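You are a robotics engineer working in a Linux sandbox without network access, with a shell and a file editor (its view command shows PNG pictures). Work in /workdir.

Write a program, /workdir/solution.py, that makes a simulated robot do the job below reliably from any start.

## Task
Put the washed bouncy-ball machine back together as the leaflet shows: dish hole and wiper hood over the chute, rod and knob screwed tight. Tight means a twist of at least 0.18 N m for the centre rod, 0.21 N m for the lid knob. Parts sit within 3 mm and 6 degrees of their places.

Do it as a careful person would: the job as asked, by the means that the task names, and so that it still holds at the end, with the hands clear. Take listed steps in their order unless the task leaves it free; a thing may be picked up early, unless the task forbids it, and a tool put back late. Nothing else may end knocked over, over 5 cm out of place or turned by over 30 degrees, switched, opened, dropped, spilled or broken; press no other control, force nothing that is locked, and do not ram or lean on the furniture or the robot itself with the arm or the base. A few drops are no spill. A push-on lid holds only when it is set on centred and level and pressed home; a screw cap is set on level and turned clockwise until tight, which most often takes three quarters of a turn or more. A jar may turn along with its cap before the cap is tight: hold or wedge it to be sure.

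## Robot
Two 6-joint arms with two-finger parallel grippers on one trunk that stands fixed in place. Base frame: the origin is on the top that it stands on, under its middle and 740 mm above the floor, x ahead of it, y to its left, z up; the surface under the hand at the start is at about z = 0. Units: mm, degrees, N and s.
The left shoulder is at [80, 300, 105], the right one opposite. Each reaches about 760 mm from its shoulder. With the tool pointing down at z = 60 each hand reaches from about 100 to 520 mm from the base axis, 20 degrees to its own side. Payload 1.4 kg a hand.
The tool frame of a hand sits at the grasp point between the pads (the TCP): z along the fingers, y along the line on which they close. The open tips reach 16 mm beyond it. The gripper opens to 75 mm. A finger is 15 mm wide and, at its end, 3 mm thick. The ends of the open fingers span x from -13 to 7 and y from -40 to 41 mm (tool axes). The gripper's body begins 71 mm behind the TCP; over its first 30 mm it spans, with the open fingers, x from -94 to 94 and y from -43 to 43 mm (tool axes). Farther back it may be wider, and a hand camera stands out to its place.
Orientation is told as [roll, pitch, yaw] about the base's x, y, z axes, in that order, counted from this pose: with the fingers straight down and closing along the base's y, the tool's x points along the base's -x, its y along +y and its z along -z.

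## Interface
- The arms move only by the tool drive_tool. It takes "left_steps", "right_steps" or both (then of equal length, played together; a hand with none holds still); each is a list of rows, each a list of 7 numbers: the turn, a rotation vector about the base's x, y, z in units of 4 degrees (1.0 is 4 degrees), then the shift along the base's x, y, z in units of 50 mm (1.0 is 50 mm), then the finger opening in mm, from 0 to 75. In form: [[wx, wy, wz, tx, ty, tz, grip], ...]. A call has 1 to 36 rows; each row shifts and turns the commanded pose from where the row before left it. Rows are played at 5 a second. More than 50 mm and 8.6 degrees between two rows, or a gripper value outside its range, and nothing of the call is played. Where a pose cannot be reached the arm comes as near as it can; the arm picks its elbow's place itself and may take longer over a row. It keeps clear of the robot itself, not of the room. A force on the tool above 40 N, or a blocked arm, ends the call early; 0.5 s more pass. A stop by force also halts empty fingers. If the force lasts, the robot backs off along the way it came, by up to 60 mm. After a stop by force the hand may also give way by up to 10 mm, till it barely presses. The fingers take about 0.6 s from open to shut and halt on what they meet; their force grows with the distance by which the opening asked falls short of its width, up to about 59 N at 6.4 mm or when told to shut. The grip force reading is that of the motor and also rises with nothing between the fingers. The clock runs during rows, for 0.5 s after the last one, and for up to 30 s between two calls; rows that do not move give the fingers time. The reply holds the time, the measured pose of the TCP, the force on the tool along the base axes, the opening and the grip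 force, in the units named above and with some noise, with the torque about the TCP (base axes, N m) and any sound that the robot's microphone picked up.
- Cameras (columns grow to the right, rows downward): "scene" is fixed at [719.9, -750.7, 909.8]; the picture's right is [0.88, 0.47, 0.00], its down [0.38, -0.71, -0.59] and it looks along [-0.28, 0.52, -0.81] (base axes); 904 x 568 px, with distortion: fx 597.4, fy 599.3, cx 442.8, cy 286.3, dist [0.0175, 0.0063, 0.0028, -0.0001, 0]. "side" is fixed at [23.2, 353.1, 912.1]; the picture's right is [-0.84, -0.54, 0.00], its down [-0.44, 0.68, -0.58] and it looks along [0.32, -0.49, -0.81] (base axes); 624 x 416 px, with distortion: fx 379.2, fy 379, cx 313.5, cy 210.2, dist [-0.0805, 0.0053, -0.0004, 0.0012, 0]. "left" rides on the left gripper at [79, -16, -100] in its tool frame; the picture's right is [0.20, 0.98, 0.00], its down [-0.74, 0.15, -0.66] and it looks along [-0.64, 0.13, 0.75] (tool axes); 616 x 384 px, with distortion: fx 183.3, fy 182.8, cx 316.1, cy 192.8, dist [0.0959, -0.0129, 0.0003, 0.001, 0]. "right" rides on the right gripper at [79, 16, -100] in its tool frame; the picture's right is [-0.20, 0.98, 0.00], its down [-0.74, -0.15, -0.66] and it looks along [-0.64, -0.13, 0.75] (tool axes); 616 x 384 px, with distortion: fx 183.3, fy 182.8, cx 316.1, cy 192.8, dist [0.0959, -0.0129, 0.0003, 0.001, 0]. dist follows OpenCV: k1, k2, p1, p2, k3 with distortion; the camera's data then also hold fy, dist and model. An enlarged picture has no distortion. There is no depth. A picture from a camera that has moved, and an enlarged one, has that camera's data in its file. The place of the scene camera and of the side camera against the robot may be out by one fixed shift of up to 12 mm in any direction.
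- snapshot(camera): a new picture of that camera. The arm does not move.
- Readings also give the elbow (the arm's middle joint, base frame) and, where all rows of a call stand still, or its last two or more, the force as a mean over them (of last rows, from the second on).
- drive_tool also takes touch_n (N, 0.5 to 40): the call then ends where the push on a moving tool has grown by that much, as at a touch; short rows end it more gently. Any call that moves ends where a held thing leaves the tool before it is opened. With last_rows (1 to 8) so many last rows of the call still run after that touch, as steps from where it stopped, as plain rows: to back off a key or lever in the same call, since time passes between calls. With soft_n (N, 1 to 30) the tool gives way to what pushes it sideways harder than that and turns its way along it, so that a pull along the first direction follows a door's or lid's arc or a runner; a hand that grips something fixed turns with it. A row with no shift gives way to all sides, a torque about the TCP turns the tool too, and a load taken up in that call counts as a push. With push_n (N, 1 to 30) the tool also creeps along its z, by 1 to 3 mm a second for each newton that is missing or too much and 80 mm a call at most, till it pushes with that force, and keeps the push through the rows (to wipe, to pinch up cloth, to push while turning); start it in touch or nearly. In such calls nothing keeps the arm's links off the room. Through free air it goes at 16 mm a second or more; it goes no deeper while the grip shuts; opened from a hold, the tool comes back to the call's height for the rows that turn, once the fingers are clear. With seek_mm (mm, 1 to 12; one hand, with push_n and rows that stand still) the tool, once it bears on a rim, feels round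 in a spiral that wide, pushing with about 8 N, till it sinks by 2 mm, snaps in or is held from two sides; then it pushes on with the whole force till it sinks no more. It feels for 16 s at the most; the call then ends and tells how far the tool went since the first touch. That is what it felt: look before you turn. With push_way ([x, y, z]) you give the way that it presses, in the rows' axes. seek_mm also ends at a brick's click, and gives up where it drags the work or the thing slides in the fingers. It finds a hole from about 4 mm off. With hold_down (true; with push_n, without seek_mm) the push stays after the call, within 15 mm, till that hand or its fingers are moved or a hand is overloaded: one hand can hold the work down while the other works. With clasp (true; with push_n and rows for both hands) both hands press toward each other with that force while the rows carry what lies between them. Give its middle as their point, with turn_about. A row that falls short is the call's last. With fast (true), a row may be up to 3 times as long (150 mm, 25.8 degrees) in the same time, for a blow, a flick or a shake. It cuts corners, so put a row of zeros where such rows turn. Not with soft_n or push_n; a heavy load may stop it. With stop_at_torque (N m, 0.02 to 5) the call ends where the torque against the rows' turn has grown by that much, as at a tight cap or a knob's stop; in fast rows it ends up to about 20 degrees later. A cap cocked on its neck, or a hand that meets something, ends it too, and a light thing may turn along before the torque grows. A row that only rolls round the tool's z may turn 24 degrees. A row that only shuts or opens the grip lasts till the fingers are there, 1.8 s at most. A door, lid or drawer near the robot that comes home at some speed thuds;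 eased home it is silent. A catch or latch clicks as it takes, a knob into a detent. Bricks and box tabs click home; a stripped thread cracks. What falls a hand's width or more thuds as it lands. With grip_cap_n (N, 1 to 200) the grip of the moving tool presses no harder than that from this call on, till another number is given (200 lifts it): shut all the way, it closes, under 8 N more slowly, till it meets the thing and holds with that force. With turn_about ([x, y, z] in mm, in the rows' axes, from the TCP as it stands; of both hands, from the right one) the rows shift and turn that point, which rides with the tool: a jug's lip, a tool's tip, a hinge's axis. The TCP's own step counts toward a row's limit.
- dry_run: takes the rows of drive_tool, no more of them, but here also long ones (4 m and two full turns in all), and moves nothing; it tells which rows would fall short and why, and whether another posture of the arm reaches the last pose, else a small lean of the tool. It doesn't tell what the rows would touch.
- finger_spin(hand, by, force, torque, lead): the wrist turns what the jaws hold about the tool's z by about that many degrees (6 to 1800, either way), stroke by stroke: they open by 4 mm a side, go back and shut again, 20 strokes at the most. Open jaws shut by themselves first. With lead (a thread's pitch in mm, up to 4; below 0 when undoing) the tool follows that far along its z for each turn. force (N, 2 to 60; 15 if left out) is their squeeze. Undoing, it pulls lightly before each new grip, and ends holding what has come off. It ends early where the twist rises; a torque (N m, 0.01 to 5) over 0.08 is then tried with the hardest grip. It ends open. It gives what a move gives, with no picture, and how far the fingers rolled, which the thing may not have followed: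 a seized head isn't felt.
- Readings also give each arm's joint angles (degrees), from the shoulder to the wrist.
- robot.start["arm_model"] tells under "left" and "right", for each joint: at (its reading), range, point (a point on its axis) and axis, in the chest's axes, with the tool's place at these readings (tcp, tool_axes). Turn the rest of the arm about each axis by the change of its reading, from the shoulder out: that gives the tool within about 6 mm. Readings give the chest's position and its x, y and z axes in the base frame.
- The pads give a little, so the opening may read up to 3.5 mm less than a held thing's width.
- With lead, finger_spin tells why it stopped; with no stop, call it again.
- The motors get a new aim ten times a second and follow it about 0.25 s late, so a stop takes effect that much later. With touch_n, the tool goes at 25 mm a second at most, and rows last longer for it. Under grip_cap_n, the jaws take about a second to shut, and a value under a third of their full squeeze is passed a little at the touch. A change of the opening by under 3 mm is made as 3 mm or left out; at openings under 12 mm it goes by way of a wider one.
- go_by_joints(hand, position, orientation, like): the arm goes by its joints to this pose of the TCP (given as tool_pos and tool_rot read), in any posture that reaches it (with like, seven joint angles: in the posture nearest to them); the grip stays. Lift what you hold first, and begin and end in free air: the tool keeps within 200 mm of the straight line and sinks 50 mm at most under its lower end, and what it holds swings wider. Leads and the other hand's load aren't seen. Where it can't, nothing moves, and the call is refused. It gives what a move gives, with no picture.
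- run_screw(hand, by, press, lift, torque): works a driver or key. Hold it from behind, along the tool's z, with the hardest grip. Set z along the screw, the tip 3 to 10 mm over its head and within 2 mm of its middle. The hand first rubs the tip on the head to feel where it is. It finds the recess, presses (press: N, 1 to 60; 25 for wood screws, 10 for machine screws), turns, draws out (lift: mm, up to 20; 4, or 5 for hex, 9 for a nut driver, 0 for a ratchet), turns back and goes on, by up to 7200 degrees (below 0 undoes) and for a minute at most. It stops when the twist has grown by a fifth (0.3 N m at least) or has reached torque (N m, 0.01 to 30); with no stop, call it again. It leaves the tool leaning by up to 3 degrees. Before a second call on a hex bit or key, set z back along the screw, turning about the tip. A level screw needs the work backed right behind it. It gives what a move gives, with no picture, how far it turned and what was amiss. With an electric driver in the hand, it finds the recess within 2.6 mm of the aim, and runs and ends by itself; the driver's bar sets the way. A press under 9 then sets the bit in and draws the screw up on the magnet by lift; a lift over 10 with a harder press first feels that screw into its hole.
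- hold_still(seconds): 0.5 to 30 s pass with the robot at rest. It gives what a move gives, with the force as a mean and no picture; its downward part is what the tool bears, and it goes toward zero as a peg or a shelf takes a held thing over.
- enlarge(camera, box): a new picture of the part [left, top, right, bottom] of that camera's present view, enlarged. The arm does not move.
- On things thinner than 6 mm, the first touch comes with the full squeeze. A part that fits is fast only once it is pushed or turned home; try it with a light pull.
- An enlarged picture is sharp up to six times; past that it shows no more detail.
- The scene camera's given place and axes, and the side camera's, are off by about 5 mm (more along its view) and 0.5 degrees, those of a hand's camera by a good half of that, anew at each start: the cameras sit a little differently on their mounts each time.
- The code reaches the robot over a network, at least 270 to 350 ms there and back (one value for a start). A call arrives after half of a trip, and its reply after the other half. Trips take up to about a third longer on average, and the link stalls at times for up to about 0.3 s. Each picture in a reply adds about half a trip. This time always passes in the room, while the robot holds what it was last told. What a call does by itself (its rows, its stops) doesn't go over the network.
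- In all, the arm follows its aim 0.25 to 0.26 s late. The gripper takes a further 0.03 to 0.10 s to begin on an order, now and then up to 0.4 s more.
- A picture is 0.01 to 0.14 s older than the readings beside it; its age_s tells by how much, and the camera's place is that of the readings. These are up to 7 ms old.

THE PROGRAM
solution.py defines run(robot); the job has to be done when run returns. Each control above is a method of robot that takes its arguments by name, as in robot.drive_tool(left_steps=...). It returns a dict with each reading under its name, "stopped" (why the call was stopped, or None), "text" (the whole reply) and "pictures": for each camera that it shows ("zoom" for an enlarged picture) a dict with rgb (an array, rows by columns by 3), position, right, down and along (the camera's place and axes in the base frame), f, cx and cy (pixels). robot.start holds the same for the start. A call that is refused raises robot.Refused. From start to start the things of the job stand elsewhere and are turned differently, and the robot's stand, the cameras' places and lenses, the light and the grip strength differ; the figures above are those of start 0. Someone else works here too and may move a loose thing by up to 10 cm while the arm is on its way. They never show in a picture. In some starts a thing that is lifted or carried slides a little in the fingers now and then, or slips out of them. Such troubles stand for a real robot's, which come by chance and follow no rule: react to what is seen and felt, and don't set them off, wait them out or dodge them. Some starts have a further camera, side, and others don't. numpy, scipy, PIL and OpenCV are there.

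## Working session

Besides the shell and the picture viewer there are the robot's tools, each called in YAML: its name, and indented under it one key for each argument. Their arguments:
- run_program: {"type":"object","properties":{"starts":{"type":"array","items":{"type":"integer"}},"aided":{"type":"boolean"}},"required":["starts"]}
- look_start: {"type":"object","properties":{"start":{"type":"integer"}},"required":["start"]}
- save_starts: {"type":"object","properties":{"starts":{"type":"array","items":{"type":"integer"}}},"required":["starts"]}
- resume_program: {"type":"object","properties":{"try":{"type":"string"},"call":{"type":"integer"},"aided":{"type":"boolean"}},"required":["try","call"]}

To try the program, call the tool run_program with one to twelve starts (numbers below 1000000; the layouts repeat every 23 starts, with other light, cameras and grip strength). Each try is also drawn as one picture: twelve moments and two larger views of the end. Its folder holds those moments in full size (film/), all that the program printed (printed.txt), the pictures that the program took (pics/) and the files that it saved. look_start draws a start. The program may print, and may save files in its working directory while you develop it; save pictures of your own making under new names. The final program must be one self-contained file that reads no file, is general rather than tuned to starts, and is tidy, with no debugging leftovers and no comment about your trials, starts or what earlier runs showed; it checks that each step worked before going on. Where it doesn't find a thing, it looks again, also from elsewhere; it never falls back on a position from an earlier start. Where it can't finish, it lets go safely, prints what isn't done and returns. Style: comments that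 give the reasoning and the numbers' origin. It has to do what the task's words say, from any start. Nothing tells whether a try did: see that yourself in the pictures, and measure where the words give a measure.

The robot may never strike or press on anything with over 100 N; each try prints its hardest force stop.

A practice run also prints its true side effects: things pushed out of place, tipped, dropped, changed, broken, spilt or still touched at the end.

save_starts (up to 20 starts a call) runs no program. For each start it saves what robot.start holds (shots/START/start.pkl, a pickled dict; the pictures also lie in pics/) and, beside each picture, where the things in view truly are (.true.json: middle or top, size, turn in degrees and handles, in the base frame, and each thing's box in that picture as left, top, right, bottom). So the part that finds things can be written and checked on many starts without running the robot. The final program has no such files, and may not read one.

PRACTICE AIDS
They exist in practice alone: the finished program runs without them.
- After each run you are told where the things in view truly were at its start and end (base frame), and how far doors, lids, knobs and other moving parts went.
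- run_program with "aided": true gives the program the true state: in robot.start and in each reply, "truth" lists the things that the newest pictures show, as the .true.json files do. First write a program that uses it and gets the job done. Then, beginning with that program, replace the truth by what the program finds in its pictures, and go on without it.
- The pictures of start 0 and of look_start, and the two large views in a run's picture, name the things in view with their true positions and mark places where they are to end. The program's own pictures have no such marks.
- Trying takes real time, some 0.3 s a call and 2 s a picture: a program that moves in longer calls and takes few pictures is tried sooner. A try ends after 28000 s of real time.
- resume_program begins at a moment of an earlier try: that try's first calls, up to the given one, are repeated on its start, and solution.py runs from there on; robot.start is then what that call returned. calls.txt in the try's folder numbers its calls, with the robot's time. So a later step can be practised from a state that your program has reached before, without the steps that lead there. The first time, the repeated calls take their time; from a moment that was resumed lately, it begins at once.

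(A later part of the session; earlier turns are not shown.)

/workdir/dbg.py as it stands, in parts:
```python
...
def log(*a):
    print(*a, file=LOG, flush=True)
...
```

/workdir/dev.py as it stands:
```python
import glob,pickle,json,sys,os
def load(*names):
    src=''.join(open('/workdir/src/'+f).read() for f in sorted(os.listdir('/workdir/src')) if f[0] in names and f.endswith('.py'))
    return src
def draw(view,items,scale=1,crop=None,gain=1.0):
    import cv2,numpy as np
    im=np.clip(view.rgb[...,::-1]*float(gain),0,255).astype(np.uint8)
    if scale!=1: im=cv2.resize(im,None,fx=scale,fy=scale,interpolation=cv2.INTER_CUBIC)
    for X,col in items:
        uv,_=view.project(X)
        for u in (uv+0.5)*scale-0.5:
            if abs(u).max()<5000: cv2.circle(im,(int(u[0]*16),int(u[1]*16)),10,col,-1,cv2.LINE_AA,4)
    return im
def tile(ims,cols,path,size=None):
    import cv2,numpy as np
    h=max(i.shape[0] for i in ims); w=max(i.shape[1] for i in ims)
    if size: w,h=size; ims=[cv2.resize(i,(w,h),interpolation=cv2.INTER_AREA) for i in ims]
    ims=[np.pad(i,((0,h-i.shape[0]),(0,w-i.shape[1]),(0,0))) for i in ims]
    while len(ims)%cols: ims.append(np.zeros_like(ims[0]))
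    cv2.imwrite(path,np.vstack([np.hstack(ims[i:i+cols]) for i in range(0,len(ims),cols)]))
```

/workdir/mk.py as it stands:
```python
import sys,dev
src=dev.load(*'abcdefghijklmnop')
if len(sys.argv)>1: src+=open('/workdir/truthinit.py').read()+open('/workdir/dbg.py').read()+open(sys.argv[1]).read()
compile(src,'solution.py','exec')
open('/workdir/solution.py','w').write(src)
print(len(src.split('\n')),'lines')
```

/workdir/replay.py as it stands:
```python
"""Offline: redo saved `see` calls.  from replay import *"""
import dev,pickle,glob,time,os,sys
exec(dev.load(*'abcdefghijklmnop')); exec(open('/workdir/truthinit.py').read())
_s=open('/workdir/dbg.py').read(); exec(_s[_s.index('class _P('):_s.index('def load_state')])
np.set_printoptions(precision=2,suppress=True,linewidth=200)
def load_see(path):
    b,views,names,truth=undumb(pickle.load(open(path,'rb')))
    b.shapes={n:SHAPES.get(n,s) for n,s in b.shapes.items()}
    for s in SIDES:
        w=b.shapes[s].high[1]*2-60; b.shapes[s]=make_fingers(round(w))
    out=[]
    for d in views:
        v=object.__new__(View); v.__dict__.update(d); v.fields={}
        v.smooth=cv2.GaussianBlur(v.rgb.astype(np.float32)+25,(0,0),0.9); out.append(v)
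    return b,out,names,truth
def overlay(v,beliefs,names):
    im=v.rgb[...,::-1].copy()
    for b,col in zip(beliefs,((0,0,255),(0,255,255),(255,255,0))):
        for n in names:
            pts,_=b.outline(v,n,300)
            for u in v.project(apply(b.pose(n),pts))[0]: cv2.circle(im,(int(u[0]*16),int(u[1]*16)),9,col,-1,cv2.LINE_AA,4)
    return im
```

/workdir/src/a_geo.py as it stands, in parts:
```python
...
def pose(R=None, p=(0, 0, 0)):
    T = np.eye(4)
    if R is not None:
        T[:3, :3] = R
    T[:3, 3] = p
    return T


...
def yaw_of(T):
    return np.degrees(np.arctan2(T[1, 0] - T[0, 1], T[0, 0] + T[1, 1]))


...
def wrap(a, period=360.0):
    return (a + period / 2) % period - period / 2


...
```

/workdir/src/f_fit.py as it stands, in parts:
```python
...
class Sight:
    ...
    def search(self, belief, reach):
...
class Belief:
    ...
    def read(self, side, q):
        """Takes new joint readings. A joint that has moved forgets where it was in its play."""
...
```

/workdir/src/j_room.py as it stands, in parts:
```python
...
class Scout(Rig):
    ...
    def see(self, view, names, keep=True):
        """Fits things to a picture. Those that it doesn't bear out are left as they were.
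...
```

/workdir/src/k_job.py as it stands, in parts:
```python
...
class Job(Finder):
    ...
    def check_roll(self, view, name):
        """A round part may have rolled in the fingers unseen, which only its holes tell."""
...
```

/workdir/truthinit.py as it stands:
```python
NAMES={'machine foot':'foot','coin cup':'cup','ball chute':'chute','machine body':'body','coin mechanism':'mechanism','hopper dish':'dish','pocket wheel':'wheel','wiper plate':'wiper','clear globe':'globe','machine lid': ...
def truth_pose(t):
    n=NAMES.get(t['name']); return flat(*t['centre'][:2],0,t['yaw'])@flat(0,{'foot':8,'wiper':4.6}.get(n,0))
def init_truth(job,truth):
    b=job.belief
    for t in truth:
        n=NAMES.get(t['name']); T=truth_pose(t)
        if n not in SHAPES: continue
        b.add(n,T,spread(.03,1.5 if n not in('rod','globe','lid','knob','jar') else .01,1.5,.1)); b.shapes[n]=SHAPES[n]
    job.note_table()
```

```bash
cd /workdir; cat > /tmp/t.py <<'EOF'
exec(open('replay.py').read())
import re
for d in sorted(glob.glob('runs/023_*')):
    L=open(d+'/log.txt').read().split('\n')
    for i,l in enumerate(L):
        if l.startswith('>> release') and 'wheel' in l:
            n=int(re.search(r'#(\d+)',next(x for x in L[i:] if x.startswith(' see')))[1])
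            b,vs,names,truth=load_see(d+'/v/%04d.pkl'%n)
            j=object.__new__(Job); j.belief=b; j.machine=names; j.held=None
            j.see(vs[0],names); y0=yaw_of(j.belief.pose('wheel','foot')); t=time.time()
            sc=[]
            J=j.judge
            def jj(*a):
                r=J(*a); sc.append(r[1].get('wheel',0)); return r
            j.judge=jj
            j.check_roll(vs[0],'wheel')
            print(d[-2:],n,'true',wrap(truth['wheel']['yaw']-truth['foot']['yaw']),'before %.1f after %.1f'%(y0,yaw_of(j.belief.pose('wheel','foot'))),np.array(sc),'%.1fs'%(time.time()-t))
EOF
python3 - < /tmp/t.py; sort -n /tmp/mc0.txt /tmp/mc1.txt
```

```text
69 442 true -1.0 before -0.1 after -0.2 [0.63 0.64 0.64 0.91 0.63 0.64 0.62] 2.7s
71 599 true 32.0 before -0.6 after 31.6 [0.65 0.68 0.66 0.68 0.69 0.92 0.67] 2.5s
72 389 true 0.0 before -0.3 after -0.3 [0.62 0.62 0.6  0.9  0.59 0.59 0.59] 3.2s
73 355 true 0.0 before -0.1 after -0.1 [0.61 0.62 0.63 0.89 0.62 0.64 0.62] 2.9s
74 334 true 0.0 before 0.5 after 0.4 [0.6  0.59 0.61 0.87 0.62 0.6  0.6 ] 2.8s
76 385 true 0.0 before -0.1 after -0.2 [0.67 0.66 0.65 0.92 0.64 0.66 0.67] 3.2s
78 301 true 0.0 before -0.6 after -0.6 [0.6  0.61 0.62 0.88 0.62 0.62 0.6 ] 3.8s
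83 369 true 0.0 before 0.4 after 0.5 [0.62 0.62 0.62 0.89 0.62 0.62 0.62] 3.5s
85 456 true 0.0 before 0.3 after 0.2 [0.61 0.62 0.58 0.88 0.59 0.59 0.59] 3.1s
87 385 true 0.0 before -0.4 after -0.5 [0.68 0.67 0.68 0.93 0.66 0.67 0.67] 2.8s
 0.0 foot [ 252 -240 -118]  cu:r-30 ch:r36 bo:r44>l60 me:l10>r28 di:l10>r36 wh:r36 wi:r36 ro:r44[90] gl:r60 li:r52 kn:r52[90] =46 37s
 0.1 foot [ 351 -169 -118]  cu:r10>r-10 ch:r36 bo:l20>r52 me:l10>r20 di:l10>r28 wh:r36 wi:r36 ro:r44[90] gl:r52 li:r44 kn:r44[90] =41 30s
 1.0 foot [152  13 152]  cu:r44 ch:r44>l36 bo:l36>r36 me:l28 di:l0>l36 wh:l28 wi:r20 ro:l36[65] gl:r52 li:r44 kn:r44[65] =34 7s
 1.1 foot [140  17 152]  cu:r44 ch:r44>l36 bo:l36>r36 me:l28 di:l10>r28 wh:l28 wi:r28 ro:l36[65] gl:r52 li:r44 kn:r44[65] =35 6s
 2.0 foot [211 -65 -87]  cu:l36>r-10 ch:r0 bo:l44 me:l20 di:l10>r28 wh:r28 wi:r-20 ro:r36[90] gl:r52 li:r44 kn:l52[90] =38 36s
 2.1 foot [227 -43 -87]  cu:l36>r-10 ch:l44 bo:l44 me:l20 di:l10>r28 wh:r28 wi:r-20 ro:r36[90] gl:r52 li:r44 kn:r52[90] =38 34s
 3.0 foot [425 116  90]  fo:l28>[324  84 180] cu:r44 ch:l28 bo:l52 me:l-10>l20 di:l28 wh:r44 wi:r0>l36 ro:r36[120] gl:r60 li:l44 kn:l44[90] =35 40s
 3.1 foot [371 154  90]  cu:l44 ch:l0/9>l0 bo:l10>l36 me:l0>r60 di:l28 wh:l36 wi:r0>l28 ro:l44[120] gl:r10>l52 li:l44 kn:l44[90] =53 38s
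 4.0 foot [ 432 -194 -178]  cu:r-10 ch:r-10 bo:l20>r36 me:r20 di:r28 wh:r28 wi:r28 ro:r36[90] gl:r52 li:r44 kn:r44[90] =29 4s
 4.1 foot [ 411 -144 -178]  cu:r-10 ch:r-10 bo:l20>r36 me:r20 di:r36 wh:r28 wi:r28 ro:r36[120] gl:r52 li:r44 kn:r52[90] =29 6s
 5.0 foot [ 329 -176 -179]  cu:r-10 ch:l36 bo:l60 me:r20 di:r28 wh:r28 wi:r0>l52 ro:r36[90] gl:r52 li:r44 kn:r44[90] =25 3s
 5.1 foot [ 309 -164 -179]  cu:r-10 ch:l36 bo:l60 me:r20 di:r28 wh:r28 wi:r44 ro:r36[90] gl:r52 li:r44 kn:r44[90] =21 4s
 7.0 foot [238 156  -3]  fo:l20>[348 228 -60] cu:l-10 ch:l36 bo:l36>l52 me:l0>l28 di:l36 wh:l28 wi:l36 ro:l36[90] gl:l52 li:l44 kn:l44[90] =30 23s
 7.1 foot [237 254  -3]  fo:l20>[348 228 -60] cu:l-10 ch:l36 bo:l36>l52 me:l0>l28 di:l36 wh:l28 wi:l36 ro:l36[90] gl:l52 li:l44 kn:l44[90] =30 22s
 9.0 foot [363   9 -96]  cu:l-20 ch:r36 bo:l44 me:r36 di:l36 wh:l28 wi:l-30>l36 ro:r36[120] gl:l60 li:l52 kn:r52[90] =29 6s
```

```bash
cd /workdir; sleep 420; ps aux | grep "python3 -" | head; sort -n /tmp/mc0.txt /tmp/mc1.txt | tail -n +13 | sed 's/ di:.*\( gl:[^ ]*\).* kn:[^ ]*/\1/'
```

```text
agent     9072  0.0  0.0   4320  2580 ?        S    10:47   0:00 grep python3 -
 6.0 foot [264 109 -87]  cu:l-10 ch:l36 bo:l10>l52 me:r28 gl:r60 =32 6s
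 6.1 foot [237  25 -87]  cu:l-10 ch:l20>l-10 bo:l10>l44 me:r28 gl:r52 =37 8s
 7.0 foot [238 156  -3]  fo:l20>[348 228 -60] cu:l-10 ch:l36 bo:l36>l52 me:l0>l28 gl:l52 =30 23s
 7.1 foot [237 254  -3]  fo:l20>[348 228 -60] cu:l-10 ch:l36 bo:l36>l52 me:l0>l28 gl:l52 =30 22s
 8.0 foot [255 -77  76]  cu:r-10 ch:l44>r-10 bo:l10>l44 me:l20>r28 gl:r52 =38 32s
 8.1 foot [333 -86  76]  cu:r-20 ch:l44/9>r0 bo:l10>l52 me:l20>r28 gl:r52 =41 33s
 9.0 foot [363   9 -96]  cu:l-20 ch:r36 bo:l44 me:r36 gl:l60 =29 6s
 9.1 foot [381  29 -96]  cu:l-20 ch:r36 bo:l44 me:r36 gl:l60 =27 5s
10.0 foot [259 -40 -91]  cu:r-10 ch:r-30 bo:l68 me:r10>r20 gl:r52 =28 4s
10.1 foot [343  32 -91]  cu:l0 ch:r36 bo:l52 me:r10>l28 gl:r60 =37 35s
11.0 foot [ 361 -117   20]  fo:r20>[ 336 -168    0] cu:r-10 ch:r36 bo:l20>r44 me:r28 gl:r52 =33 32s
11.1 foot [338 -80  20]  fo:r28>[300 -84 -90] cu:r-10 ch:r36 bo:l60 me:l60 gl:r52 =23 29s
12.0 foot [367 -31 -90]  fo:r20>[ 312  -60 -150] cu:r44 ch:r0 bo:l44 me:l10>r20 gl:r52 =30 46s
12.1 foot [ 297 -137  -90]  cu:l-30 ch:l-10 bo:r44 me:l10>l36 gl:r52 =38 38s
13.0 foot [187 317  92]  fo:l20>[252 444 180] cu:l-20 ch:l0>l-10 bo:l44 me:l28 gl:l52 =36 34s
13.1 foot [209 424  92]  fo:l28>[252 444 180] cu:l-20 ch:l0>l-10 bo:l44 me:l28 gl:l52 =33 26s
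14.0 foot [382 -46  85]  cu:r52 ch:r36/12>r28 bo:l44 me:l52 gl:r60 =46 31s
14.1 foot [343  92  85]  fo:l20>[336  60  30] cu:l-10 ch:r36 bo:l36 me:l10>r28 gl:r60 =24 32s
15.0 foot [ 286 -286 -125]  cu:r-10 ch:r0>r36 bo:l10>r52 me:r36 gl:r68 =39 34s
15.1 foot [ 277 -162 -125]  cu:r-10 ch:r0 bo:l10>l52 me:r20 gl:r60 =39 30s
16.0 foot [271 -80 100]  cu:l-20 ch:r44/9>r0 bo:l36 me:l36 gl:r52 =29 6s
16.1 foot [382 -78 100]  cu:l44 ch:r44/12>r20 bo:l44 me:l44 gl:r52 =39 8s
17.0 foot [294 -33 180]  cu:r52 ch:r-30>l36 bo:l20>r44 me:l0>l28 gl:r52 =34 7s
17.1 foot [229 -33 180]  cu:r52 ch:r-30>l36 bo:l10>r44 me:l0>l36 gl:r52 =36 6s
18.0 foot [ 354 -236  -90]  cu:r-10 ch:r-10>r36 bo:r44>r36 me:l52 gl:r52 =32 6s
18.1 foot [ 353 -249  -90]  cu:r-10 ch:r-10>r36 bo:r44>r36 me:l60 gl:r52 =32 7s
19.0 foot [ 387 -163   98]  fo:r28>[ 324 -132    0] cu:r28/8>l44 ch:r36 bo:l60 me:r20 gl:r52 =26 34s
19.1 foot [ 237 -125   98]  fo:r20>[ 324 -132    0] cu:r28/8>l44 ch:r36 bo:l60 me:r20 gl:r52 =26 36s
20.0 foot [251 -29  83]  cu:r44 ch:r20 bo:l44 me:l36 gl:r52 =22 4s
20.1 foot [196 -51  83]  cu:r-10 ch:r20 bo:l36 me:l28 gl:r52 =25 6s
21.0 foot [ 228  -67 -104]  cu:r0 ch:r28 bo:l20>r44 me:l28>r20 gl:r52 =37 39s
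21.1 foot [ 293 -144 -104]  cu:r0 ch:r28 bo:l20>l52 me:l28>r28 gl:r52 =39 46s
22.0 foot [365 120 -94]  fo:l20>[348  96 180] cu:r52 ch:l36 bo:l44 me:l36 gl:l52 =21 35s
22.1 foot [328 266 -94]  fo:l20>[ 336  336 -150] cu:l-10 ch:l36 bo:l44 me:l28 gl:l52 =18 26s
```

```bash
cd /workdir; sed -n 766,800p runs/023_start76/log.txt | cut -c1-220; grep -l "left the tool" runs/*/log.txt
```

```text
 see #624 left 0.2s lid 0.90/483 err[ 4.1  6.7 -0. ] yaw5.2 tilt0.1/0.0 
  #625 t1532 driv l n12  [127.2, -171.0, 47.4] F [-0.2, 0.1, 0.7] M [0.07, 0.02, 0.01] w 53.6  
 see #626 left 0.2s lid 0.90/467 err[ 4.1  6.7 -0. ] yaw5.2 tilt0.1/0.0 
  #627 t1534 driv l n3  [127.8, -172.0, 48.9] F [0.5, -0.2, 1.7] M [0.1, -0.05, 0.04] w 35.1  
  #628 t1538 driv l n13  [128.8, -169.0, 78.1] F [-1.8, 2.8, -0.9] M [0.04, -0.05, 0.03] w 35.1  
 see #629 left 1.0s lid 0.88/464 err[ 5.1  7.1 -0.5] yaw5.4 tilt1.8/2.0 
>> insert #629 lid
>> approach #629 left  foot
  #630 t1544 driv l n16  [130.5, -166.9, 161.9] F [-0.3, -0.2, -1.5] M [0.04, -0.02, 0.06] w 35.1  
  #631 t1550 driv l n36  [215.5, -38.5, 368.7] F [-0.2, -1.2, -0.4] M [-0.04, 0.02, -0.01] w 0.0 stopped in row 21 (left hand): the held thing left the tool; the commanded pose is now the measured one 
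     TEXT heard: thud | stopped in row 21 (left hand): the held thing left the tool; the commanded pose is now the measured one
!! TROUBLE in approach: Trouble('the left arm was stopped on its way: stopped in row 21 (left hand): the held thing left the tool; the commanded pose is now the measured one')
>> recover #631 lid
  #632 t1551 driv l n3  [215.7, -38.3, 368.7] F [1.3, -0.1, 0.1] M [0.03, -0.01, 0.03] w 43.7  
>> fell_in #632 left lid
<< fell_in False
>> find #632 left lid
 see #633 left 0.3s foot? 0.00/0 err[-1.9  9.9  0.7] yaw1.4 tilt0.2/0.0; leaf 0.95/313 
>> spot #632-633 left 1s missing ['lid'] | found 
 see #634 scene 1.1s knob 0.75/174 err[-1.2 11.1 -0. ] yaw-4.6 tilt0.0/0.0; foot 0.91/195; chut 0.71/180; body 0.84/198; mech 0.77/194; dish 0.72/280; whee 0.77/129; wipe 0.83/149; rod 0.80/186; glob 0.63/526; jar 0.66/5
>> spot #633-635 scene 2s missing [] | found lid err[ 1.4  7.5 -0. ] yaw7.0 tilt0.0/0.0
 see #636 scene 0.9s foot 0.78/199 err[-3.1  9.6  1. ] yaw0.5 tilt0.1/0.0; chut 0.72/186; body 0.78/199; mech 0.75/194; dish 0.82/279; whee 0.79/132; wipe 0.76/154; rod 0.83/188; glob 0.57/527 
== state 0636 at call 636
>> next_leg #636
<< next_leg <<run_path>.Leg object at 0x7efc0cc7ef30>
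== LEG #636 lid left g 9 lean 52 low 20.5 w 36 cost 1.6 seat 0s
>> pick #636 lid
>> approach #636 left  lid
  #637 t1564 driv l n25  [228.8, -136.9, 71.9] F [0.3, -1.3, 1.0] M [0.01, 0.02, 0.06] w 54.4  
 see #638 left 0.2s lid 0.90/291 err[ 1.3  7.6 -0. ] yaw7.1 tilt0.0/0.0 
 see #639 left 0.2s  
  #640 t1569 driv l n12  [196.5, -57.7, 81.1] F [-0.3, -2.4, -0.1] M [0.04, -0.03, 0.02] w 54.4  
 see #641 left 0.2s lid 0.91/506 err[ 1.5  7.5 -0. ] yaw7.0 tilt0.1/0.0 
  #642 t1573 driv l n12  [200.4, -61.7, 89.4] F [0.9, 0.5, 0.8] M [0.0, 0.01, 0.02] w 54.4  
 see #643 left 0.2s lid 0.90/444 err[ 1.5  7.4 -0. ] yaw7.0 tilt0.1/0.0 
runs/017_start20/log.txt
runs/019_start23/log.txt
runs/022_start41/log.txt
runs/023_start76/log.txt
runs/024_start74/log.txt
```

```bash
cd /workdir; for r in 017_start20 019_start23 022_start41; do echo == $r; grep -n -B7 -A3 "left the tool; the commanded pose is now the measured one *$" runs/$r/log.txt | grep -v TEXT | cut -c1-190 | head -14; done; grep -h "heard" runs/02[23]*/log.txt | cut -c1-60 | sort | uniq -c
```

```text
== 017_start20
74-  #61 t136 driv l n11  [467.8, -31.6, 35.7] F [2.3, -1.2, 0.6] M [0.06, 0.04, 0.01] w 56.1  
75- see #62 left 0.1s chut 0.88/363 err[-0.8  0.8 -0.5] yaw-1.3 tilt0.1/0.0 
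76-  #63 t138 driv l n3  [467.0, -30.9, 35.5] F [-2.3, 1.2, 0.1] M [-0.02, -0.02, 0.01] w 37.4  
77-  #64 t142 driv l n13  [468.3, -30.8, 78.0] F [4.9, -5.0, 2.2] M [0.01, 0.02, 0.0] w 37.4  
78- see #65 left 0.1s chut 0.85/351 err[-0.3  0.1 -0.3] yaw-1.2 tilt0.9/1.0 
79->> put_down #65 chute
80->> approach #65 left  
81:  #66 t145 driv l n12  [472.5, -34.3, 145.8] F [-2.8, 1.5, -1.5] M [-0.02, -0.02, 0.02] w 0.0 stopped in row 6 (left hand): the held thing left the tool; the commanded pose is now the mea
83-!! TROUBLE in approach: Trouble('the left arm was stopped on its way: stopped in row 6 (left hand): the held thing left the tool; the commanded pose is now the measured one')
84-Traceback (most recent call last):
85-  File "solution.py", line 1789, in run
--
101-    self.rise(side)
102-    ~~~~~~~~~^^^^^^
== 019_start23
33-  #151 t281 driv r n3  [276.7, -179.3, 180.7] F [0.4, -1.2, -1.3] M [0.05, 0.0, 0.01] w 26.0  
34-  #152 t286 driv r n19  [284.4, -188.0, 183.4] F [-0.8, 0.5, -1.8] M [-0.01, -0.01, -0.04] w 26.0  
35-  #153 t287 driv r n3  [287.6, -189.7, 184.4] F [-0.6, 1.3, -0.3] M [-0.07, -0.12, -0.06] w 0.0  
36-  #154 t293 driv r n23 {'stop_at_torque': 0.2} [276.1, -179.8, 181.1] F [0.3, -1.7, -1.0] M [0.05, -0.01, 0.04] w 0.0  
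37-  #155 t294 driv r n3  [276.0, -180.1, 181.0] F [0.5, -1.5, -0.6] M [0.03, 0.02, 0.05] w 26.0  
38-  #156 t299 driv r n19  [284.5, -188.2, 182.3] F [-1.6, 1.2, -0.2] M [-0.03, -0.08, -0.01] w 26.0  
39-  #157 t301 driv r n3  [291.9, -192.0, 183.9] F [0.3, 0.6, 0.2] M [-0.06, -0.14, -0.1] w 5.0  
40:  #158 t304 driv r n23 {'stop_at_torque': 0.2} [282.7, -183.6, 193.3] F [0.3, -2.1, -2.1] M [0.03, -0.07, 0.06] w 0.0 stopped in row 11 (right hand): the held thing left the tool; the com
42-   TRUTH [236.0, -157.0, 25.0] 48.0 97 [1.0, 48.0] [286.0, -189.0, 82.0] -119.0 tool yaw 115.4
43-STOP at stroke 9 34.38334286051867
44-  #160 t306 driv r n3  [287.3, -188.6, 196.5] F [0.2, -0.7, -2.3] M [-0.01, 0.01, 0.04] w 0.0  
== 022_start41
1108-  #983 t2122 driv r n12  [219.4, -401.2, 45.1] F [0.1, -0.6, 0.7] M [-0.01, 0.02, -0.02] w 54.2  
1109- see #984 right 0.2s lid 0.89/479 err[-0.7 -0.4 -0.2] yaw-0.0 tilt0.2/0.0 
1110-  #985 t2125 driv r n3  [219.5, -401.0, 45.0] F [-0.3, -0.9, 1.8] M [0.17, 0.04, 0.03] w 35.0  
1111-  #986 t2128 driv r n13  [220.1, -400.4, 82.8] F [0.2, -0.6, -2.5] M [-0.03, -0.02, 0.0] w 35.0  
1112- see #987 right 0.2s lid 0.89/468 err[ 0.4 -1.   1.3] yaw-0.6 tilt0.3/0.0 
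1113->> insert #987 lid
1114->> approach #987 right  foot
1115:  #988 t2131 driv r n19  [244.1, -425.0, 164.1] F [2.5, 0.0, -0.7] M [-0.02, 0.08, -0.09] w 0.0 stopped in row 7 (right hand): the held thing left the tool; the commanded pose is now th
1117-!! TROUBLE in approach: Trouble('the right arm was stopped on its way: stopped in row 7 (right hand): the held thing left the tool; the commanded pose is now the measured one')
1118->> recover #988 lid
1119-  #989 t2133 driv r n3  [244.1, -425.1, 163.6] F [-0.2, -0.3, 0.2] M [-0.01, -0.01, -0.02] w 42.7  
      1      TEXT heard: thud | stopped in row 21 (left hand): the h
```

```bash
cd /workdir; python3 mk.py prog_full.py; python3 -m pyflakes solution.py 2>&1 | head
```

```text
2419 lines
python3.13: No module named pyflakes
```

run_program:
  starts: [92,93,94,95,99,103,104,105,106,111,113,114]
  aided: true

```text
start 92: the program ran to its end; ended at 2862 s after 1117 calls; force stops 0; side effects: none; picture: runs/025_start92/film.png
truly, at the start (base frame, mm): machine foot middle [286.0, -188.0, 82.0], turned -118.0 degrees; coin cup middle [470.0, -169.0, 18.0], turned 143.0 degrees; ball chute middle [107.0, 50.0, 17.0], turned 13.0 degrees; machine body middle [481.0, 120.0, 50.0], turned 76.0 degrees; coin mechanism middle [367.0, -2.0, 27.0], turned 115.0 degrees; hopper dish middle [238.0, 179.0, 19.0], turned 71.0 degrees; pocket wheel middle [403.0, -331.0, 12.0], turned -37.0 degrees; wiper plate middle [510.0, -249.0, 12.0], turned -28.0 degrees; clear globe middle [682.0, -430.0, 50.0], turned -133.0 degrees; machine lid middle [516.0, -527.0, 16.0], turned -61.0 degrees; centre rod middle [643.0, -337.0, 58.0], turned -29.0 degrees; lid knob middle [579.0, -350.0, 10.0],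 turned -34.0 degrees; sealed jar of bouncy balls middle [346.0, 389.0, 61.0], turned -45.0 degrees
truly, at the end (base frame, mm): machine foot middle [285.0, -188.0, 82.0], turned -119.0 degrees; coin cup middle [317.0, -206.0, 30.0], turned 61.0 degrees; ball chute middle [252.0, -168.0, 29.0], turned -119.0 degrees; machine body middle [292.0, -191.0, 62.0], turned -119.0 degrees; hopper dish middle [292.0, -191.0, 124.0], turned -119.0 degrees; pocket wheel middle [293.0, -192.0, 128.0], turned -119.0 degrees; wiper plate middle [289.0, -189.0, 142.0], turned -123.0 degrees; clear globe middle [293.0, -192.0, 181.0], turned -71.0 degrees; machine lid middle [293.0, -192.0, 240.0], turned 40.0 degrees; centre rod middle [292.0, -191.0, 211.0], turned -170.0 degrees; lid knob middle [292.0, -191.0, 265.0], turned -13.0 degrees; sealed jar of bouncy balls middle [346.0, 389.0, 61.0], turned -45.0 degrees
The rod holds a twist of 0.50 N m.
The knob holds a twist of 0.37 N m.
The machine is together, with rod and knob tight.

start 93: the program ran to its end; ended at 1152 s after 514 calls; force stops 0; side effects: none; picture: runs/025_start93/film.png
truly, at the start (base frame, mm): machine foot middle [183.0, -46.0, 82.0], turned 152.0 degrees; coin cup middle [181.0, 278.0, 18.0], turned 7.0 degrees; ball chute middle [509.0, 77.0, 17.0], turned -22.0 degrees; machine body middle [602.0, 251.0, 50.0], turned 30.0 degrees; coin mechanism middle [375.0, 246.0, 27.0], turned 105.0 degrees; hopper dish middle [177.0, 418.0, 19.0], turned 88.0 degrees; pocket wheel middle [230.0, 140.0, 12.0], turned 91.0 degrees; wiper plate middle [385.0, -3.0, 12.0], turned 74.0 degrees; clear globe middle [427.0, -248.0, 50.0], turned -89.0 degrees; machine lid middle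 [243.0, -312.0, 16.0], turned -109.0 degrees; centre rod middle [365.0, -146.0, 58.0], turned -106.0 degrees; lid knob middle [356.0, 106.0, 10.0], turned 135.0 degrees; ball machine leaflet middle [656.0, -199.0, 133.0], turned -88.0 degrees; sealed jar of bouncy balls middle [670.0, 480.0, 61.0], turned -90.0 degrees
truly, at the end (base frame, mm): machine foot middle [242.0, -57.0, 82.0], turned 30.0 degrees; coin cup middle [224.0, -25.0, 30.0], turned 30.0 degrees; ball chute middle [261.0, -89.0, 29.0], turned 30.0 degrees; machine body middle [556.0, 31.0, 58.0], turned 29.0 degrees; coin mechanism middle [375.0, 246.0, 27.0], turned 105.0 degrees; hopper dish middle [177.0, 418.0, 19.0], turned 88.0 degrees; pocket wheel middle [230.0, 140.0, 12.0], turned 91.0 degrees; wiper plate middle [385.0, -3.0, 12.0], turned 74.0 degrees; clear globe middle [427.0, -248.0, 50.0], turned -89.0 degrees; machine lid middle [243.0, -312.0, 16.0], turned -109.0 degrees; centre rod middle [365.0, -146.0, 58.0], turned -106.0 degrees; lid knob middle [356.0, 106.0, 10.0], turned 135.0 degrees
Stopped: the body doesn't get to its place
Not done: body, mechanism, dish, wheel, wiper, rod, globe, lid, knob

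start 94: the program ran to its end; ended at 1167 s after 527 calls; force stops 0; side effects: none; picture: runs/025_start94/film.png
truly, at the start (base frame, mm): machine foot middle [273.0, -15.0, 82.0], turned -87.0 degrees; coin cup middle [490.0, 99.0, 18.0], turned 145.0 degrees; ball chute middle [96.0, 38.0, 17.0], turned -170.0 degrees; machine body middle [453.0, -37.0, 50.0], turned 20.0 degrees; coin mechanism middle [325.0, 120.0, 27.0], turned -83.0 degrees; hopper dish middle [481.0, 304.0, 19.0], turned 138.0 degrees; pocket wheel middle [57.0, -135.0, 12.0], turned -100.0 degrees; wiper plate middle [289.0, -215.0, 12.0], turned 85.0 degrees; clear globe middle [468.0, -377.0, 50.0], turned -83.0 degrees; machine lid middle [247.0, -363.0, 16.0], turned -98.0 degrees; centre rod middle [516.0, -277.0, 58.0], turned -99.0 degrees; lid knob middle [327.0, -120.0, 10.0], turned -88.0 degrees; ball machine leaflet middle [658.0, -251.0, 133.0], turned -92.0 degrees; sealed jar of bouncy balls middle [670.0, 380.0, 61.0], turned -90.0 degrees
truly, at the end (base frame, mm): machine foot middle [273.0, -15.0, 82.0], turned -87.0 degrees; coin cup middle [310.0, -12.0, 30.0], turned -87.0 degrees; ball chute middle [235.0, -17.0, 29.0], turned -87.0 degrees; machine body middle [281.0, -15.0, 62.0], turned -86.0 degrees; coin mechanism middle [226.0, -18.0, 83.0], turned -87.0 degrees; hopper dish middle [281.0, -14.0, 124.0], turned -87.0 degrees; pocket wheel middle [57.0, -135.0, 12.0], turned -100.0 degrees; wiper plate middle [289.0, -215.0, 12.0], turned 85.0 degrees; clear globe middle [468.0, -377.0, 50.0], turned -83.0 degrees; machine lid middle [247.0, -363.0, 16.0], turned -98.0 degrees; centre rod middle [516.0, -277.0, 58.0], turned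 -99.0 degrees; lid knob middle [327.0, -120.0, 10.0], turned -88.0 degrees
Stopped: the wheel doesn't get to its place
Not done: wheel, wiper, rod, globe, lid, knob

start 95: the program ran to its end; ended at 1676 s after 712 calls; force stops 0; side effects: none; picture: runs/025_start95/film.png
truly, at the start (base frame, mm): machine foot middle [380.0, 84.0, 82.0], turned 90.0 degrees; coin cup middle [149.0, 33.0, 18.0], turned 16.0 degrees; ball chute middle [162.0, 136.0, 17.0], turned -118.0 degrees; machine body middle [363.0, 371.0, 50.0], turned -124.0 degrees; coin mechanism middle [194.0, 309.0, 27.0], turned -30.0 degrees; hopper dish middle [160.0, 440.0, 19.0], turned -162.0 degrees; pocket wheel middle [254.0, -79.0, 12.0], turned -68.0 degrees; wiper plate middle [400.0, -217.0, 12.0], turned -84.0 degrees; clear globe middle [435.0, -406.0, 50.0], turned -87.0 degrees; machine lid middle [247.0, -278.0, 16.0], turned -162.0 degrees; centre rod middle [487.0, -138.0, 58.0], turned -72.0 degrees; lid knob middle [409.0, -96.0, 10.0], turned 152.0 degrees; ball machine leaflet middle [653.0, -186.0, 133.0], turned -88.0 degrees; sealed jar of bouncy balls middle [670.0, 480.0, 61.0], turned -90.0 degrees
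truly, at the end (base frame, mm): machine foot middle [380.0, 84.0, 82.0], turned 90.0 degrees; coin cup middle [343.0, 83.0, 30.0], turned -90.0 degrees; ball chute middle [418.0, 84.0, 29.0], turned 90.0 degrees; machine body middle [372.0, 84.0, 62.0], turned 89.0 degrees; coin mechanism middle [203.0, 285.0, 19.0], turned -21.0 degrees; hopper dish middle [160.0, 440.0, 19.0], turned -162.0 degrees; pocket wheel middle [254.0, -79.0, 12.0], turned -68.0 degrees; wiper plate middle [400.0, -217.0, 12.0], turned -84.0 degrees; clear globe middle [435.0, -406.0, 50.0], turned -87.0 degrees; machine lid middle [247.0, -278.0, 16.0], turned -162.0 degrees; centre rod middle [487.0, -138.0, 58.0], turned -72.0 degrees; lid knob middle [409.0, -96.0, 10.0], turned 152.0 degrees
Stopped: can't find the mechanism
Not done: mechanism, dish, wheel, wiper, rod, globe, lid, knob

start 99: the program ran to its end; ended at 3100 s after 1307 calls; force stops 0; side effects: none; picture: runs/025_start99/film.png
truly, at the start (base frame, mm): machine foot middle [305.0, 215.0, 82.0], turned -3.0 degrees; coin cup middle [366.0, 579.0, 18.0], turned 35.0 degrees; ball chute middle [342.0, 58.0, 17.0], turned 157.0 degrees; machine body middle [616.0, 289.0, 50.0], turned 179.0 degrees; coin mechanism middle [109.0, 149.0, 27.0], turned -77.0 degrees; hopper dish middle [289.0, 398.0, 19.0], turned 11.0 degrees; pocket wheel middle [151.0, 10.0, 12.0], turned 179.0 degrees; wiper plate middle [349.0, -75.0, 12.0], turned -12.0 degrees; clear globe middle [342.0, -262.0, 50.0], turned -22.0 degrees; machine lid middle [138.0, -164.0, 16.0], turned -176.0 degrees; centre rod middle [471.0, 21.0, 58.0], turned -65.0 degrees; lid knob middle [481.0, 72.0, 10.0], turned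 104.0 degrees; ball machine leaflet middle [642.0, -107.0, 133.0], turned -93.0 degrees; red toy fish middle [320.0, -665.0, 20.0], turned -65.0 degrees; sealed jar of bouncy balls middle [670.0, 580.0, 61.0], turned -90.0 degrees
truly, at the end (base frame, mm): machine foot middle [330.0, 222.0, 82.0], turned -61.0 degrees; coin cup middle [363.0, 239.0, 30.0], turned 118.0 degrees; ball chute middle [297.0, 204.0, 29.0], turned -61.0 degrees; machine body middle [337.0, 226.0, 62.0], turned -61.0 degrees; coin mechanism middle [288.0, 200.0, 83.0], turned -61.0 degrees; hopper dish middle [337.0, 226.0, 124.0], turned -61.0 degrees; pocket wheel middle [337.0, 226.0, 128.0], turned -61.0 degrees; wiper plate middle [333.0, 224.0, 142.0], turned -65.0 degrees; clear globe middle [337.0, 226.0, 181.0], turned 20.0 degrees; machine lid middle [338.0, 226.0, 240.0], turned -115.0 degrees; centre rod middle [337.0, 226.0, 211.0], turned -152.0 degrees; lid knob middle [337.0, 226.0, 265.0], turned 179.0 degrees
The rod holds a twist of 0.52 N m.
The knob holds a twist of 0.30 N m.
The machine is together, with rod and knob tight.

start 103: the program ran to its end; ended at 3159 s after 1311 calls; force stops 0; side effects: none; picture: runs/025_start103/film.png
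truly, at the start (base frame, mm): machine foot middle [312.0, -179.0, 82.0], turned 20.0 degrees; coin cup middle [139.0, -109.0, 18.0], turned 62.0 degrees; ball chute middle [336.0, 70.0, 17.0], turned 14.0 degrees; machine body middle [490.0, 75.0, 50.0], turned -130.0 degrees; coin mechanism middle [529.0, -101.0, 27.0], turned 2.0 degrees; hopper dish middle [154.0, 110.0, 19.0], turned 61.0 degrees; pocket wheel middle [258.0, -413.0, 12.0], turned -96.0 degrees; wiper plate middle [457.0, -612.0, 12.0], turned 83.0 degrees; clear globe middle [329.0, -643.0, 50.0], turned -6.0 degrees; machine lid middle [147.0, -572.0, 16.0], turned 88.0 degrees; centre rod middle [461.0, -492.0, 58.0], turned -110.0 degrees; lid knob middle [387.0, -356.0, 10.0], turned -178.0 degrees; sealed jar of bouncy balls middle [670.0, 180.0, 61.0], turned -90.0 degrees; ball machine leaflet middle [657.0, -502.0, 133.0], turned -90.0 degrees; red tape gun middle [229.0, 654.0, 29.0], turned 10.0 degrees
truly, at the end (base frame, mm): machine foot middle [312.0, -178.0, 82.0], turned 19.0 degrees; coin cup middle [300.0, -143.0, 30.0], turned -161.0 degrees; ball chute middle [323.0, -214.0, 29.0], turned 19.0 degrees; machine body middle [309.0, -171.0, 62.0], turned 19.0 degrees; coin mechanism middle [327.0, -223.0, 83.0], turned 19.0 degrees; hopper dish middle [309.0, -171.0, 124.0], turned 19.0 degrees; pocket wheel middle [309.0, -171.0, 128.0], turned 19.0 degrees; wiper plate middle [310.0, -175.0, 142.0], turned 15.0 degrees; clear globe middle [308.0, -170.0, 181.0], turned 95.0 degrees; machine lid middle [308.0, -170.0, 240.0], turned -120.0 degrees; centre rod middle [309.0, -171.0, 211.0], turned 146.0 degrees; lid knob middle [309.0, -171.0, 265.0], turned 128.0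 degrees; red tape gun middle [229.0, 654.0, 29.0], turned 10.0 degrees
The rod holds a twist of 0.53 N m.
The knob holds a twist of 0.64 N m.
The machine is together, with rod and knob tight.

start 104: the program ran to its end; ended at 3353 s after 1374 calls; force stops 0; side effects: none; picture: runs/025_start104/film.png
truly, at the start (base frame, mm): machine foot middle [337.0, -86.0, 82.0], turned -90.0 degrees; coin cup middle [361.0, 104.0, 18.0], turned 154.0 degrees; ball chute middle [275.0, 91.0, 17.0], turned 74.0 degrees; machine body middle [522.0, -58.0, 50.0], turned -95.0 degrees; coin mechanism middle [96.0, 107.0, 27.0], turned 82.0 degrees; hopper dish middle [253.0, 255.0, 19.0], turned 96.0 degrees; pocket wheel middle [245.0, -344.0, 12.0], turned 60.0 degrees; wiper plate middle [424.0, -236.0, 12.0], turned 137.0 degrees; clear globe middle [465.0, -459.0, 50.0], turned -165.0 degrees; machine lid middle [158.0, -530.0, 16.0], turned 48.0 degrees; centre rod middle [518.0, -256.0, 58.0], turned -81.0 degrees; lid knob middle [322.0, -467.0, 10.0], turned -136.0 degrees; ball machine leaflet middle [659.0, -393.0, 133.0], turned -91.0 degrees; sealed jar of bouncy balls middle [670.0, 280.0, 61.0], turned -90.0 degrees
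truly, at the end (base frame, mm): machine foot middle [324.0, -66.0, 82.0], turned 169.0 degrees; coin cup middle [317.0, -102.0, 30.0], turned 168.0 degrees; ball chute middle [331.0, -29.0, 29.0], turned 169.0 degrees; machine body middle [322.0, -73.0, 62.0], turned 169.0 degrees; coin mechanism middle [333.0, -19.0, 83.0], turned 169.0 degrees; hopper dish middle [323.0, -74.0, 124.0], turned 169.0 degrees; pocket wheel middle [323.0, -74.0, 128.0], turned 169.0 degrees; wiper plate middle [324.0, -69.0, 142.0], turned 164.0 degrees; clear globe middle [323.0, -74.0, 181.0], turned -40.0 degrees; machine lid middle [323.0, -74.0, 240.0], turned 167.0 degrees; centre rod middle [322.0, -74.0, 211.0], turned 140.0 degrees; lid knob middle [322.0, -74.0, 265.0], turned -23.0 degrees
The rod holds a twist of 0.47 N m.
The knob holds a twist of 0.36 N m.
The machine is together, with rod and knob tight.

start 105: the program ran to its end; ended at 2800 s after 1146 calls; force stops 0; side effects: none; picture: runs/025_start105/film.png
truly, at the start (base frame, mm): machine foot middle [233.0, 350.0, 82.0], turned 92.0 degrees; coin cup middle [195.0, 212.0, 18.0], turned 135.0 degrees; ball chute middle [377.0, 509.0, 17.0], turned -87.0 degrees; machine body middle [501.0, 352.0, 50.0], turned -168.0 degrees; coin mechanism middle [363.0, 317.0, 27.0], turned -106.0 degrees; hopper dish middle [90.0, 562.0, 19.0], turned 35.0 degrees; pocket wheel middle [208.0, 70.0, 12.0], turned 95.0 degrees; wiper plate middle [329.0, 195.0, 12.0], turned -119.0 degrees; clear globe middle [355.0, -151.0, 50.0], turned -177.0 degrees; machine lid middle [154.0, -105.0, 16.0], turned 65.0 degrees; centre rod middle [438.0, 70.0, 58.0], turned -97.0 degrees; lid knob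 middle [303.0, 90.0, 10.0], turned -43.0 degrees; ball machine leaflet middle [596.0, -7.0, 133.0], turned -89.0 degrees; red toy fish middle [270.0, -615.0, 20.0], turned -65.0 degrees
truly, at the end (base frame, mm): machine foot middle [258.0, 451.0, 82.0], turned -180.0 degrees; coin cup middle [258.0, 413.0, 30.0], turned 1.0 degrees; ball chute middle [257.0, 488.0, 29.0], turned -179.0 degrees; machine body middle [257.0, 442.0, 62.0], turned -180.0 degrees; coin mechanism middle [257.0, 497.0, 83.0], turned -180.0 degrees; hopper dish middle [258.0, 443.0, 124.0], turned -180.0 degrees; pocket wheel middle [258.0, 442.0, 128.0], turned -180.0 degrees; wiper plate middle [258.0, 447.0, 142.0], turned 176.0 degrees; clear globe middle [258.0, 442.0, 181.0], turned -51.0 degrees; machine lid middle [258.0, 442.0, 240.0], turned -174.0 degrees; centre rod middle [258.0, 443.0, 211.0], turned 172.0 degrees; lid knob middle [258.0, 443.0, 265.0], turned -31.0 degrees; red toy fish middle [270.0, -615.0, 20.0], turned -65.0 degrees
The rod holds a twist of 0.52 N m.
The knob holds a twist of 0.64 N m.
The machine is together, with rod and knob tight.

start 106: the program ran to its end; ended at 2712 s after 1050 calls; force stops 0; side effects: none; picture: runs/025_start106/film.png
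truly, at the start (base frame, mm): machine foot middle [357.0, 13.0, 82.0], turned 85.0 degrees; coin cup middle [254.0, 182.0, 18.0], turned 50.0 degrees; ball chute middle [516.0, 6.0, 17.0], turned -41.0 degrees; machine body middle [509.0, 301.0, 50.0], turned 92.0 degrees; coin mechanism middle [485.0, 168.0, 27.0], turned -154.0 degrees; hopper dish middle [222.0, 326.0, 19.0], turned -35.0 degrees; pocket wheel middle [165.0, -14.0, 12.0], turned 53.0 degrees; wiper plate middle [196.0, -154.0, 12.0], turned -58.0 degrees; clear globe middle [455.0, -426.0, 50.0], turned -8.0 degrees; machine lid middle [281.0, -307.0, 16.0], turned 137.0 degrees; centre rod middle [454.0, -174.0, 58.0], turned -114.0 degrees; lid knob middle [546.0, 86.0, 10.0], turned -175.0 degrees; ball machine leaflet middle [640.0, -328.0, 133.0], turned -90.0 degrees; sealed jar of bouncy balls middle [670.0, 380.0, 61.0], turned -90.0 degrees
truly, at the end (base frame, mm): machine foot middle [333.0, 49.0, 82.0], turned 30.0 degrees; ball chute middle [351.0, 15.0, 29.0], turned 29.0 degrees; machine body middle [329.0, 55.0, 62.0], turned 29.0 degrees; coin mechanism middle [355.0, 7.0, 83.0], turned 30.0 degrees; hopper dish middle [329.0, 56.0, 124.0], turned 29.0 degrees; pocket wheel middle [328.0, 56.0, 128.0], turned 29.0 degrees; wiper plate middle [331.0, 51.0, 142.0], turned 25.0 degrees; clear globe middle [329.0, 55.0, 181.0], turned 150.0 degrees; machine lid middle [328.0, 55.0, 240.0], turned 154.0 degrees; centre rod middle [329.0, 56.0, 211.0], turned 113.0 degrees; lid knob middle [329.0, 56.0, 265.0], turned 173.0 degrees
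The rod holds a twist of 0.45 N m.
The knob holds a twist of 0.30 N m.
The machine is together, with rod and knob tight.

start 111: the program ran to its end; ended at 3023 s after 1164 calls; force stops 0; side effects: none; picture: runs/025_start111/film.png
truly, at the start (base frame, mm): machine foot middle [330.0, -131.0, 82.0], turned 98.0 degrees; coin cup middle [582.0, -129.0, 18.0], turned -52.0 degrees; ball chute middle [252.0, 6.0, 17.0], turned 12.0 degrees; machine body middle [478.0, 108.0, 50.0], turned -51.0 degrees; coin mechanism middle [151.0, 9.0, 27.0], turned 126.0 degrees; hopper dish middle [301.0, 130.0, 19.0], turned -93.0 degrees; pocket wheel middle [213.0, -365.0, 12.0], turned -94.0 degrees; wiper plate middle [396.0, -270.0, 12.0], turned 77.0 degrees; clear globe middle [401.0, -523.0, 50.0], turned -67.0 degrees; machine lid middle [172.0, -519.0, 16.0], turned 26.0 degrees; centre rod middle [441.0, -355.0, 58.0], turned -63.0 degrees; lid knob middle [462.0, -33.0, 10.0], turned -32.0 degrees; ball machine leaflet middle [610.0, -415.0, 133.0], turned -91.0 degrees; sealed jar of bouncy balls middle [670.0, 280.0, 61.0], turned -90.0 degrees
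truly, at the end (base frame, mm): machine foot middle [329.0, -130.0, 82.0], turned 97.0 degrees; coin cup middle [293.0, -135.0, 30.0], turned -82.0 degrees; ball chute middle [366.0, -126.0, 29.0], turned 97.0 degrees; machine body middle [321.0, -131.0, 62.0], turned 97.0 degrees; coin mechanism middle [376.0, -124.0, 83.0], turned 97.0 degrees; hopper dish middle [322.0, -131.0, 124.0], turned 97.0 degrees; pocket wheel middle [322.0, -131.0, 128.0], turned 98.0 degrees; wiper plate middle [326.0, -131.0, 142.0], turned 93.0 degrees; clear globe middle [322.0, -132.0, 181.0], turned 80.0 degrees; machine lid middle [322.0, -132.0, 240.0], turned 152.0 degrees; centre rod middle [321.0, -131.0, 211.0], turned -177.0 degrees; lid knob middle [321.0, -131.0, 265.0], turned -98.0 degrees
The rod holds a twist of 0.52 N m.
The knob holds a twist of 0.35 N m.
The machine is together, with rod and knob tight.

start 113: the program ran to its end; ended at 2661 s after 1076 calls; force stops 0; side effects: none; picture: runs/025_start113/film.png
truly, at the start (base frame, mm): machine foot middle [270.0, -91.0, 82.0], turned -104.0 degrees; coin cup middle [409.0, -98.0, 18.0], turned -99.0 degrees; ball chute middle [538.0, -76.0, 17.0], turned -162.0 degrees; machine body middle [486.0, 273.0, 50.0], turned 170.0 degrees; coin mechanism middle [477.0, 90.0, 27.0], turned 90.0 degrees; hopper dish middle [171.0, 121.0, 19.0], turned -150.0 degrees; pocket wheel middle [302.0, -281.0, 12.0], turned -126.0 degrees; wiper plate middle [480.0, -203.0, 12.0], turned -85.0 degrees; clear globe middle [449.0, -491.0, 50.0], turned 67.0 degrees; machine lid middle [209.0, -468.0, 16.0], turned -8.0 degrees; centre rod middle [454.0, -309.0, 58.0], turned -116.0 degrees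; lid knob middle [327.0, -388.0, 10.0], turned -107.0 degrees; ball machine leaflet middle [662.0, -381.0, 133.0], turned -90.0 degrees; sealed jar of bouncy balls middle [670.0, 280.0, 61.0], turned -90.0 degrees
truly, at the end (base frame, mm): machine foot middle [270.0, -90.0, 82.0], turned -105.0 degrees; coin cup middle [306.0, -100.0, 30.0], turned -105.0 degrees; ball chute middle [233.0, -80.0, 29.0], turned -105.0 degrees; machine body middle [277.0, -93.0, 62.0], turned -105.0 degrees; coin mechanism middle [224.0, -78.0, 83.0], turned -105.0 degrees; hopper dish middle [278.0, -92.0, 124.0], turned -105.0 degrees; pocket wheel middle [278.0, -92.0, 128.0], turned -104.0 degrees; wiper plate middle [273.0, -91.0, 142.0], turned -109.0 degrees; clear globe middle [278.0, -92.0, 181.0], turned -154.0 degrees; machine lid middle [278.0, -93.0, 240.0], turned 90.0 degrees; centre rod middle [278.0, -92.0, 211.0], turned 139.0 degrees; lid knob middle [278.0, -92.0, 265.0], turned -113.0 degrees
The rod holds a twist of 0.50 N m.
The knob holds a twist of 0.44 N m.
The machine is together, with rod and knob tight.

start 114: the program ran to its end; ended at 3530 s after 1463 calls; force stops 0; side effects: none; picture: runs/025_start114/film.png
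truly, at the start (base frame, mm): machine foot middle [302.0, 194.0, 82.0], turned -94.0 degrees; coin cup middle [188.0, 315.0, 18.0], turned 24.0 degrees; ball chute middle [453.0, 247.0, 17.0], turned 178.0 degrees; machine body middle [490.0, 515.0, 50.0], turned -144.0 degrees; coin mechanism middle [557.0, 167.0, 27.0], turned 168.0 degrees; hopper dish middle [95.0, 487.0, 19.0], turned 156.0 degrees; pocket wheel middle [178.0, 41.0, 12.0], turned 171.0 degrees; wiper plate middle [162.0, 185.0, 12.0], turned -158.0 degrees; clear globe middle [332.0, -63.0, 50.0], turned 75.0 degrees; machine lid middle [217.0, -218.0, 16.0], turned 90.0 degrees; centre rod middle [477.0, -93.0, 58.0], turned -75.0 degrees; lid knob middle [549.0, 225.0, 10.0], turned -89.0 degrees; ball machine leaflet middle [622.0, -185.0, 133.0], turned -94.0 degrees; red toy fish middle [320.0, -665.0, 20.0], turned -65.0 degrees; sealed jar of bouncy balls middle [670.0, 580.0, 61.0], turned -90.0 degrees
truly, at the end (base frame, mm): machine foot middle [302.0, 194.0, 82.0], turned -95.0 degrees; coin cup middle [338.0, 191.0, 30.0], turned 85.0 degrees; ball chute middle [265.0, 197.0, 29.0], turned -94.0 degrees; machine body middle [309.0, 194.0, 62.0], turned -95.0 degrees; coin mechanism middle [254.0, 197.0, 83.0], turned -95.0 degrees; hopper dish middle [309.0, 194.0, 124.0], turned -94.0 degrees; pocket wheel middle [309.0, 194.0, 128.0], turned -94.0 degrees; wiper plate middle [305.0, 194.0, 141.0], turned -99.0 degrees; clear globe middle [309.0, 194.0, 181.0], turned 125.0 degrees; machine lid middle [309.0, 193.0, 240.0], turned 176.0 degrees; centre rod middle [310.0, 193.0, 211.0], turned 111.0 degrees; lid knob middle [424.0, 193.0, 10.0], turned 138.0 degrees;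 red toy fish middle [320.0, -665.0, 20.0], turned -65.0 degrees
The rod holds a twist of 0.47 N m.
Stopped: the knob doesn't get to its place
Not done: knob
```

```bash
cd /workdir; grep "TROUBLE" runs/025_*/log.txt | sed 's/runs.025_start//; s/.log.txt:!! TROUBLE//' | cut -c1-150 | uniq -c
```

```text
      1 103 in pick: Trouble('missed the dish')
      1 103 in approach: Moved('globe')
      1 104 in insert: Trouble("the chute doesn't go in")
      1 104 in insert: Trouble("the right hand can't be lined up")
      1 104 in approach: Moved('dish')
      1 111 in pick: Trouble('the right hand was stopped: stopped in row 11 (right hand): the held thing left the tool; the commanded pose is now the measured
      1 111 in approach: Moved('body')
      1 111 in approach: Moved('dish')
      1 111 in tighten: Trouble("out of the right arm's reach")
      1 113 in insert: Trouble("the cup doesn't go in")
      1 114 in approach: Moved('body')
      1 114 in approach: Moved('dish')
      1 114 in approach: Moved('wiper')
      1 114 in pick: Trouble('lost sight of the knob')
      1 114 in insert: Trouble('lost sight of the machine')
      8 114 in insert: Trouble("the knob doesn't go in")
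      1 114 in insert: Trouble("the left hand can't be lined up")
      1 92 in approach: Moved('mechanism')
      1 92 in approach: Moved('body')
      1 92 in approach: Moved('dish')
      1 92 in pick: Trouble('missed the dish')
      1 92 in approach: Moved('knob')
      1 93 in approach: Trouble('the left arm was stopped on its way: stopped in row 10 (left hand): the held thing left the tool; the commanded pose is now t
      2 93 in approach: Moved('body')
     16 93 in approach: Moved('knob')
      1 93 in pick: Trouble('lost sight of the body')
     21 94 in approach: Moved('knob')
      6 95 in insert: Trouble("the cup doesn't go in")
      1 95 in pick: Trouble('the left hand was stopped: stopped in row 11 (left hand): the held thing left the tool; the commanded pose is now the measured on
      1 95 in find: Trouble("can't find the mechanism")
```

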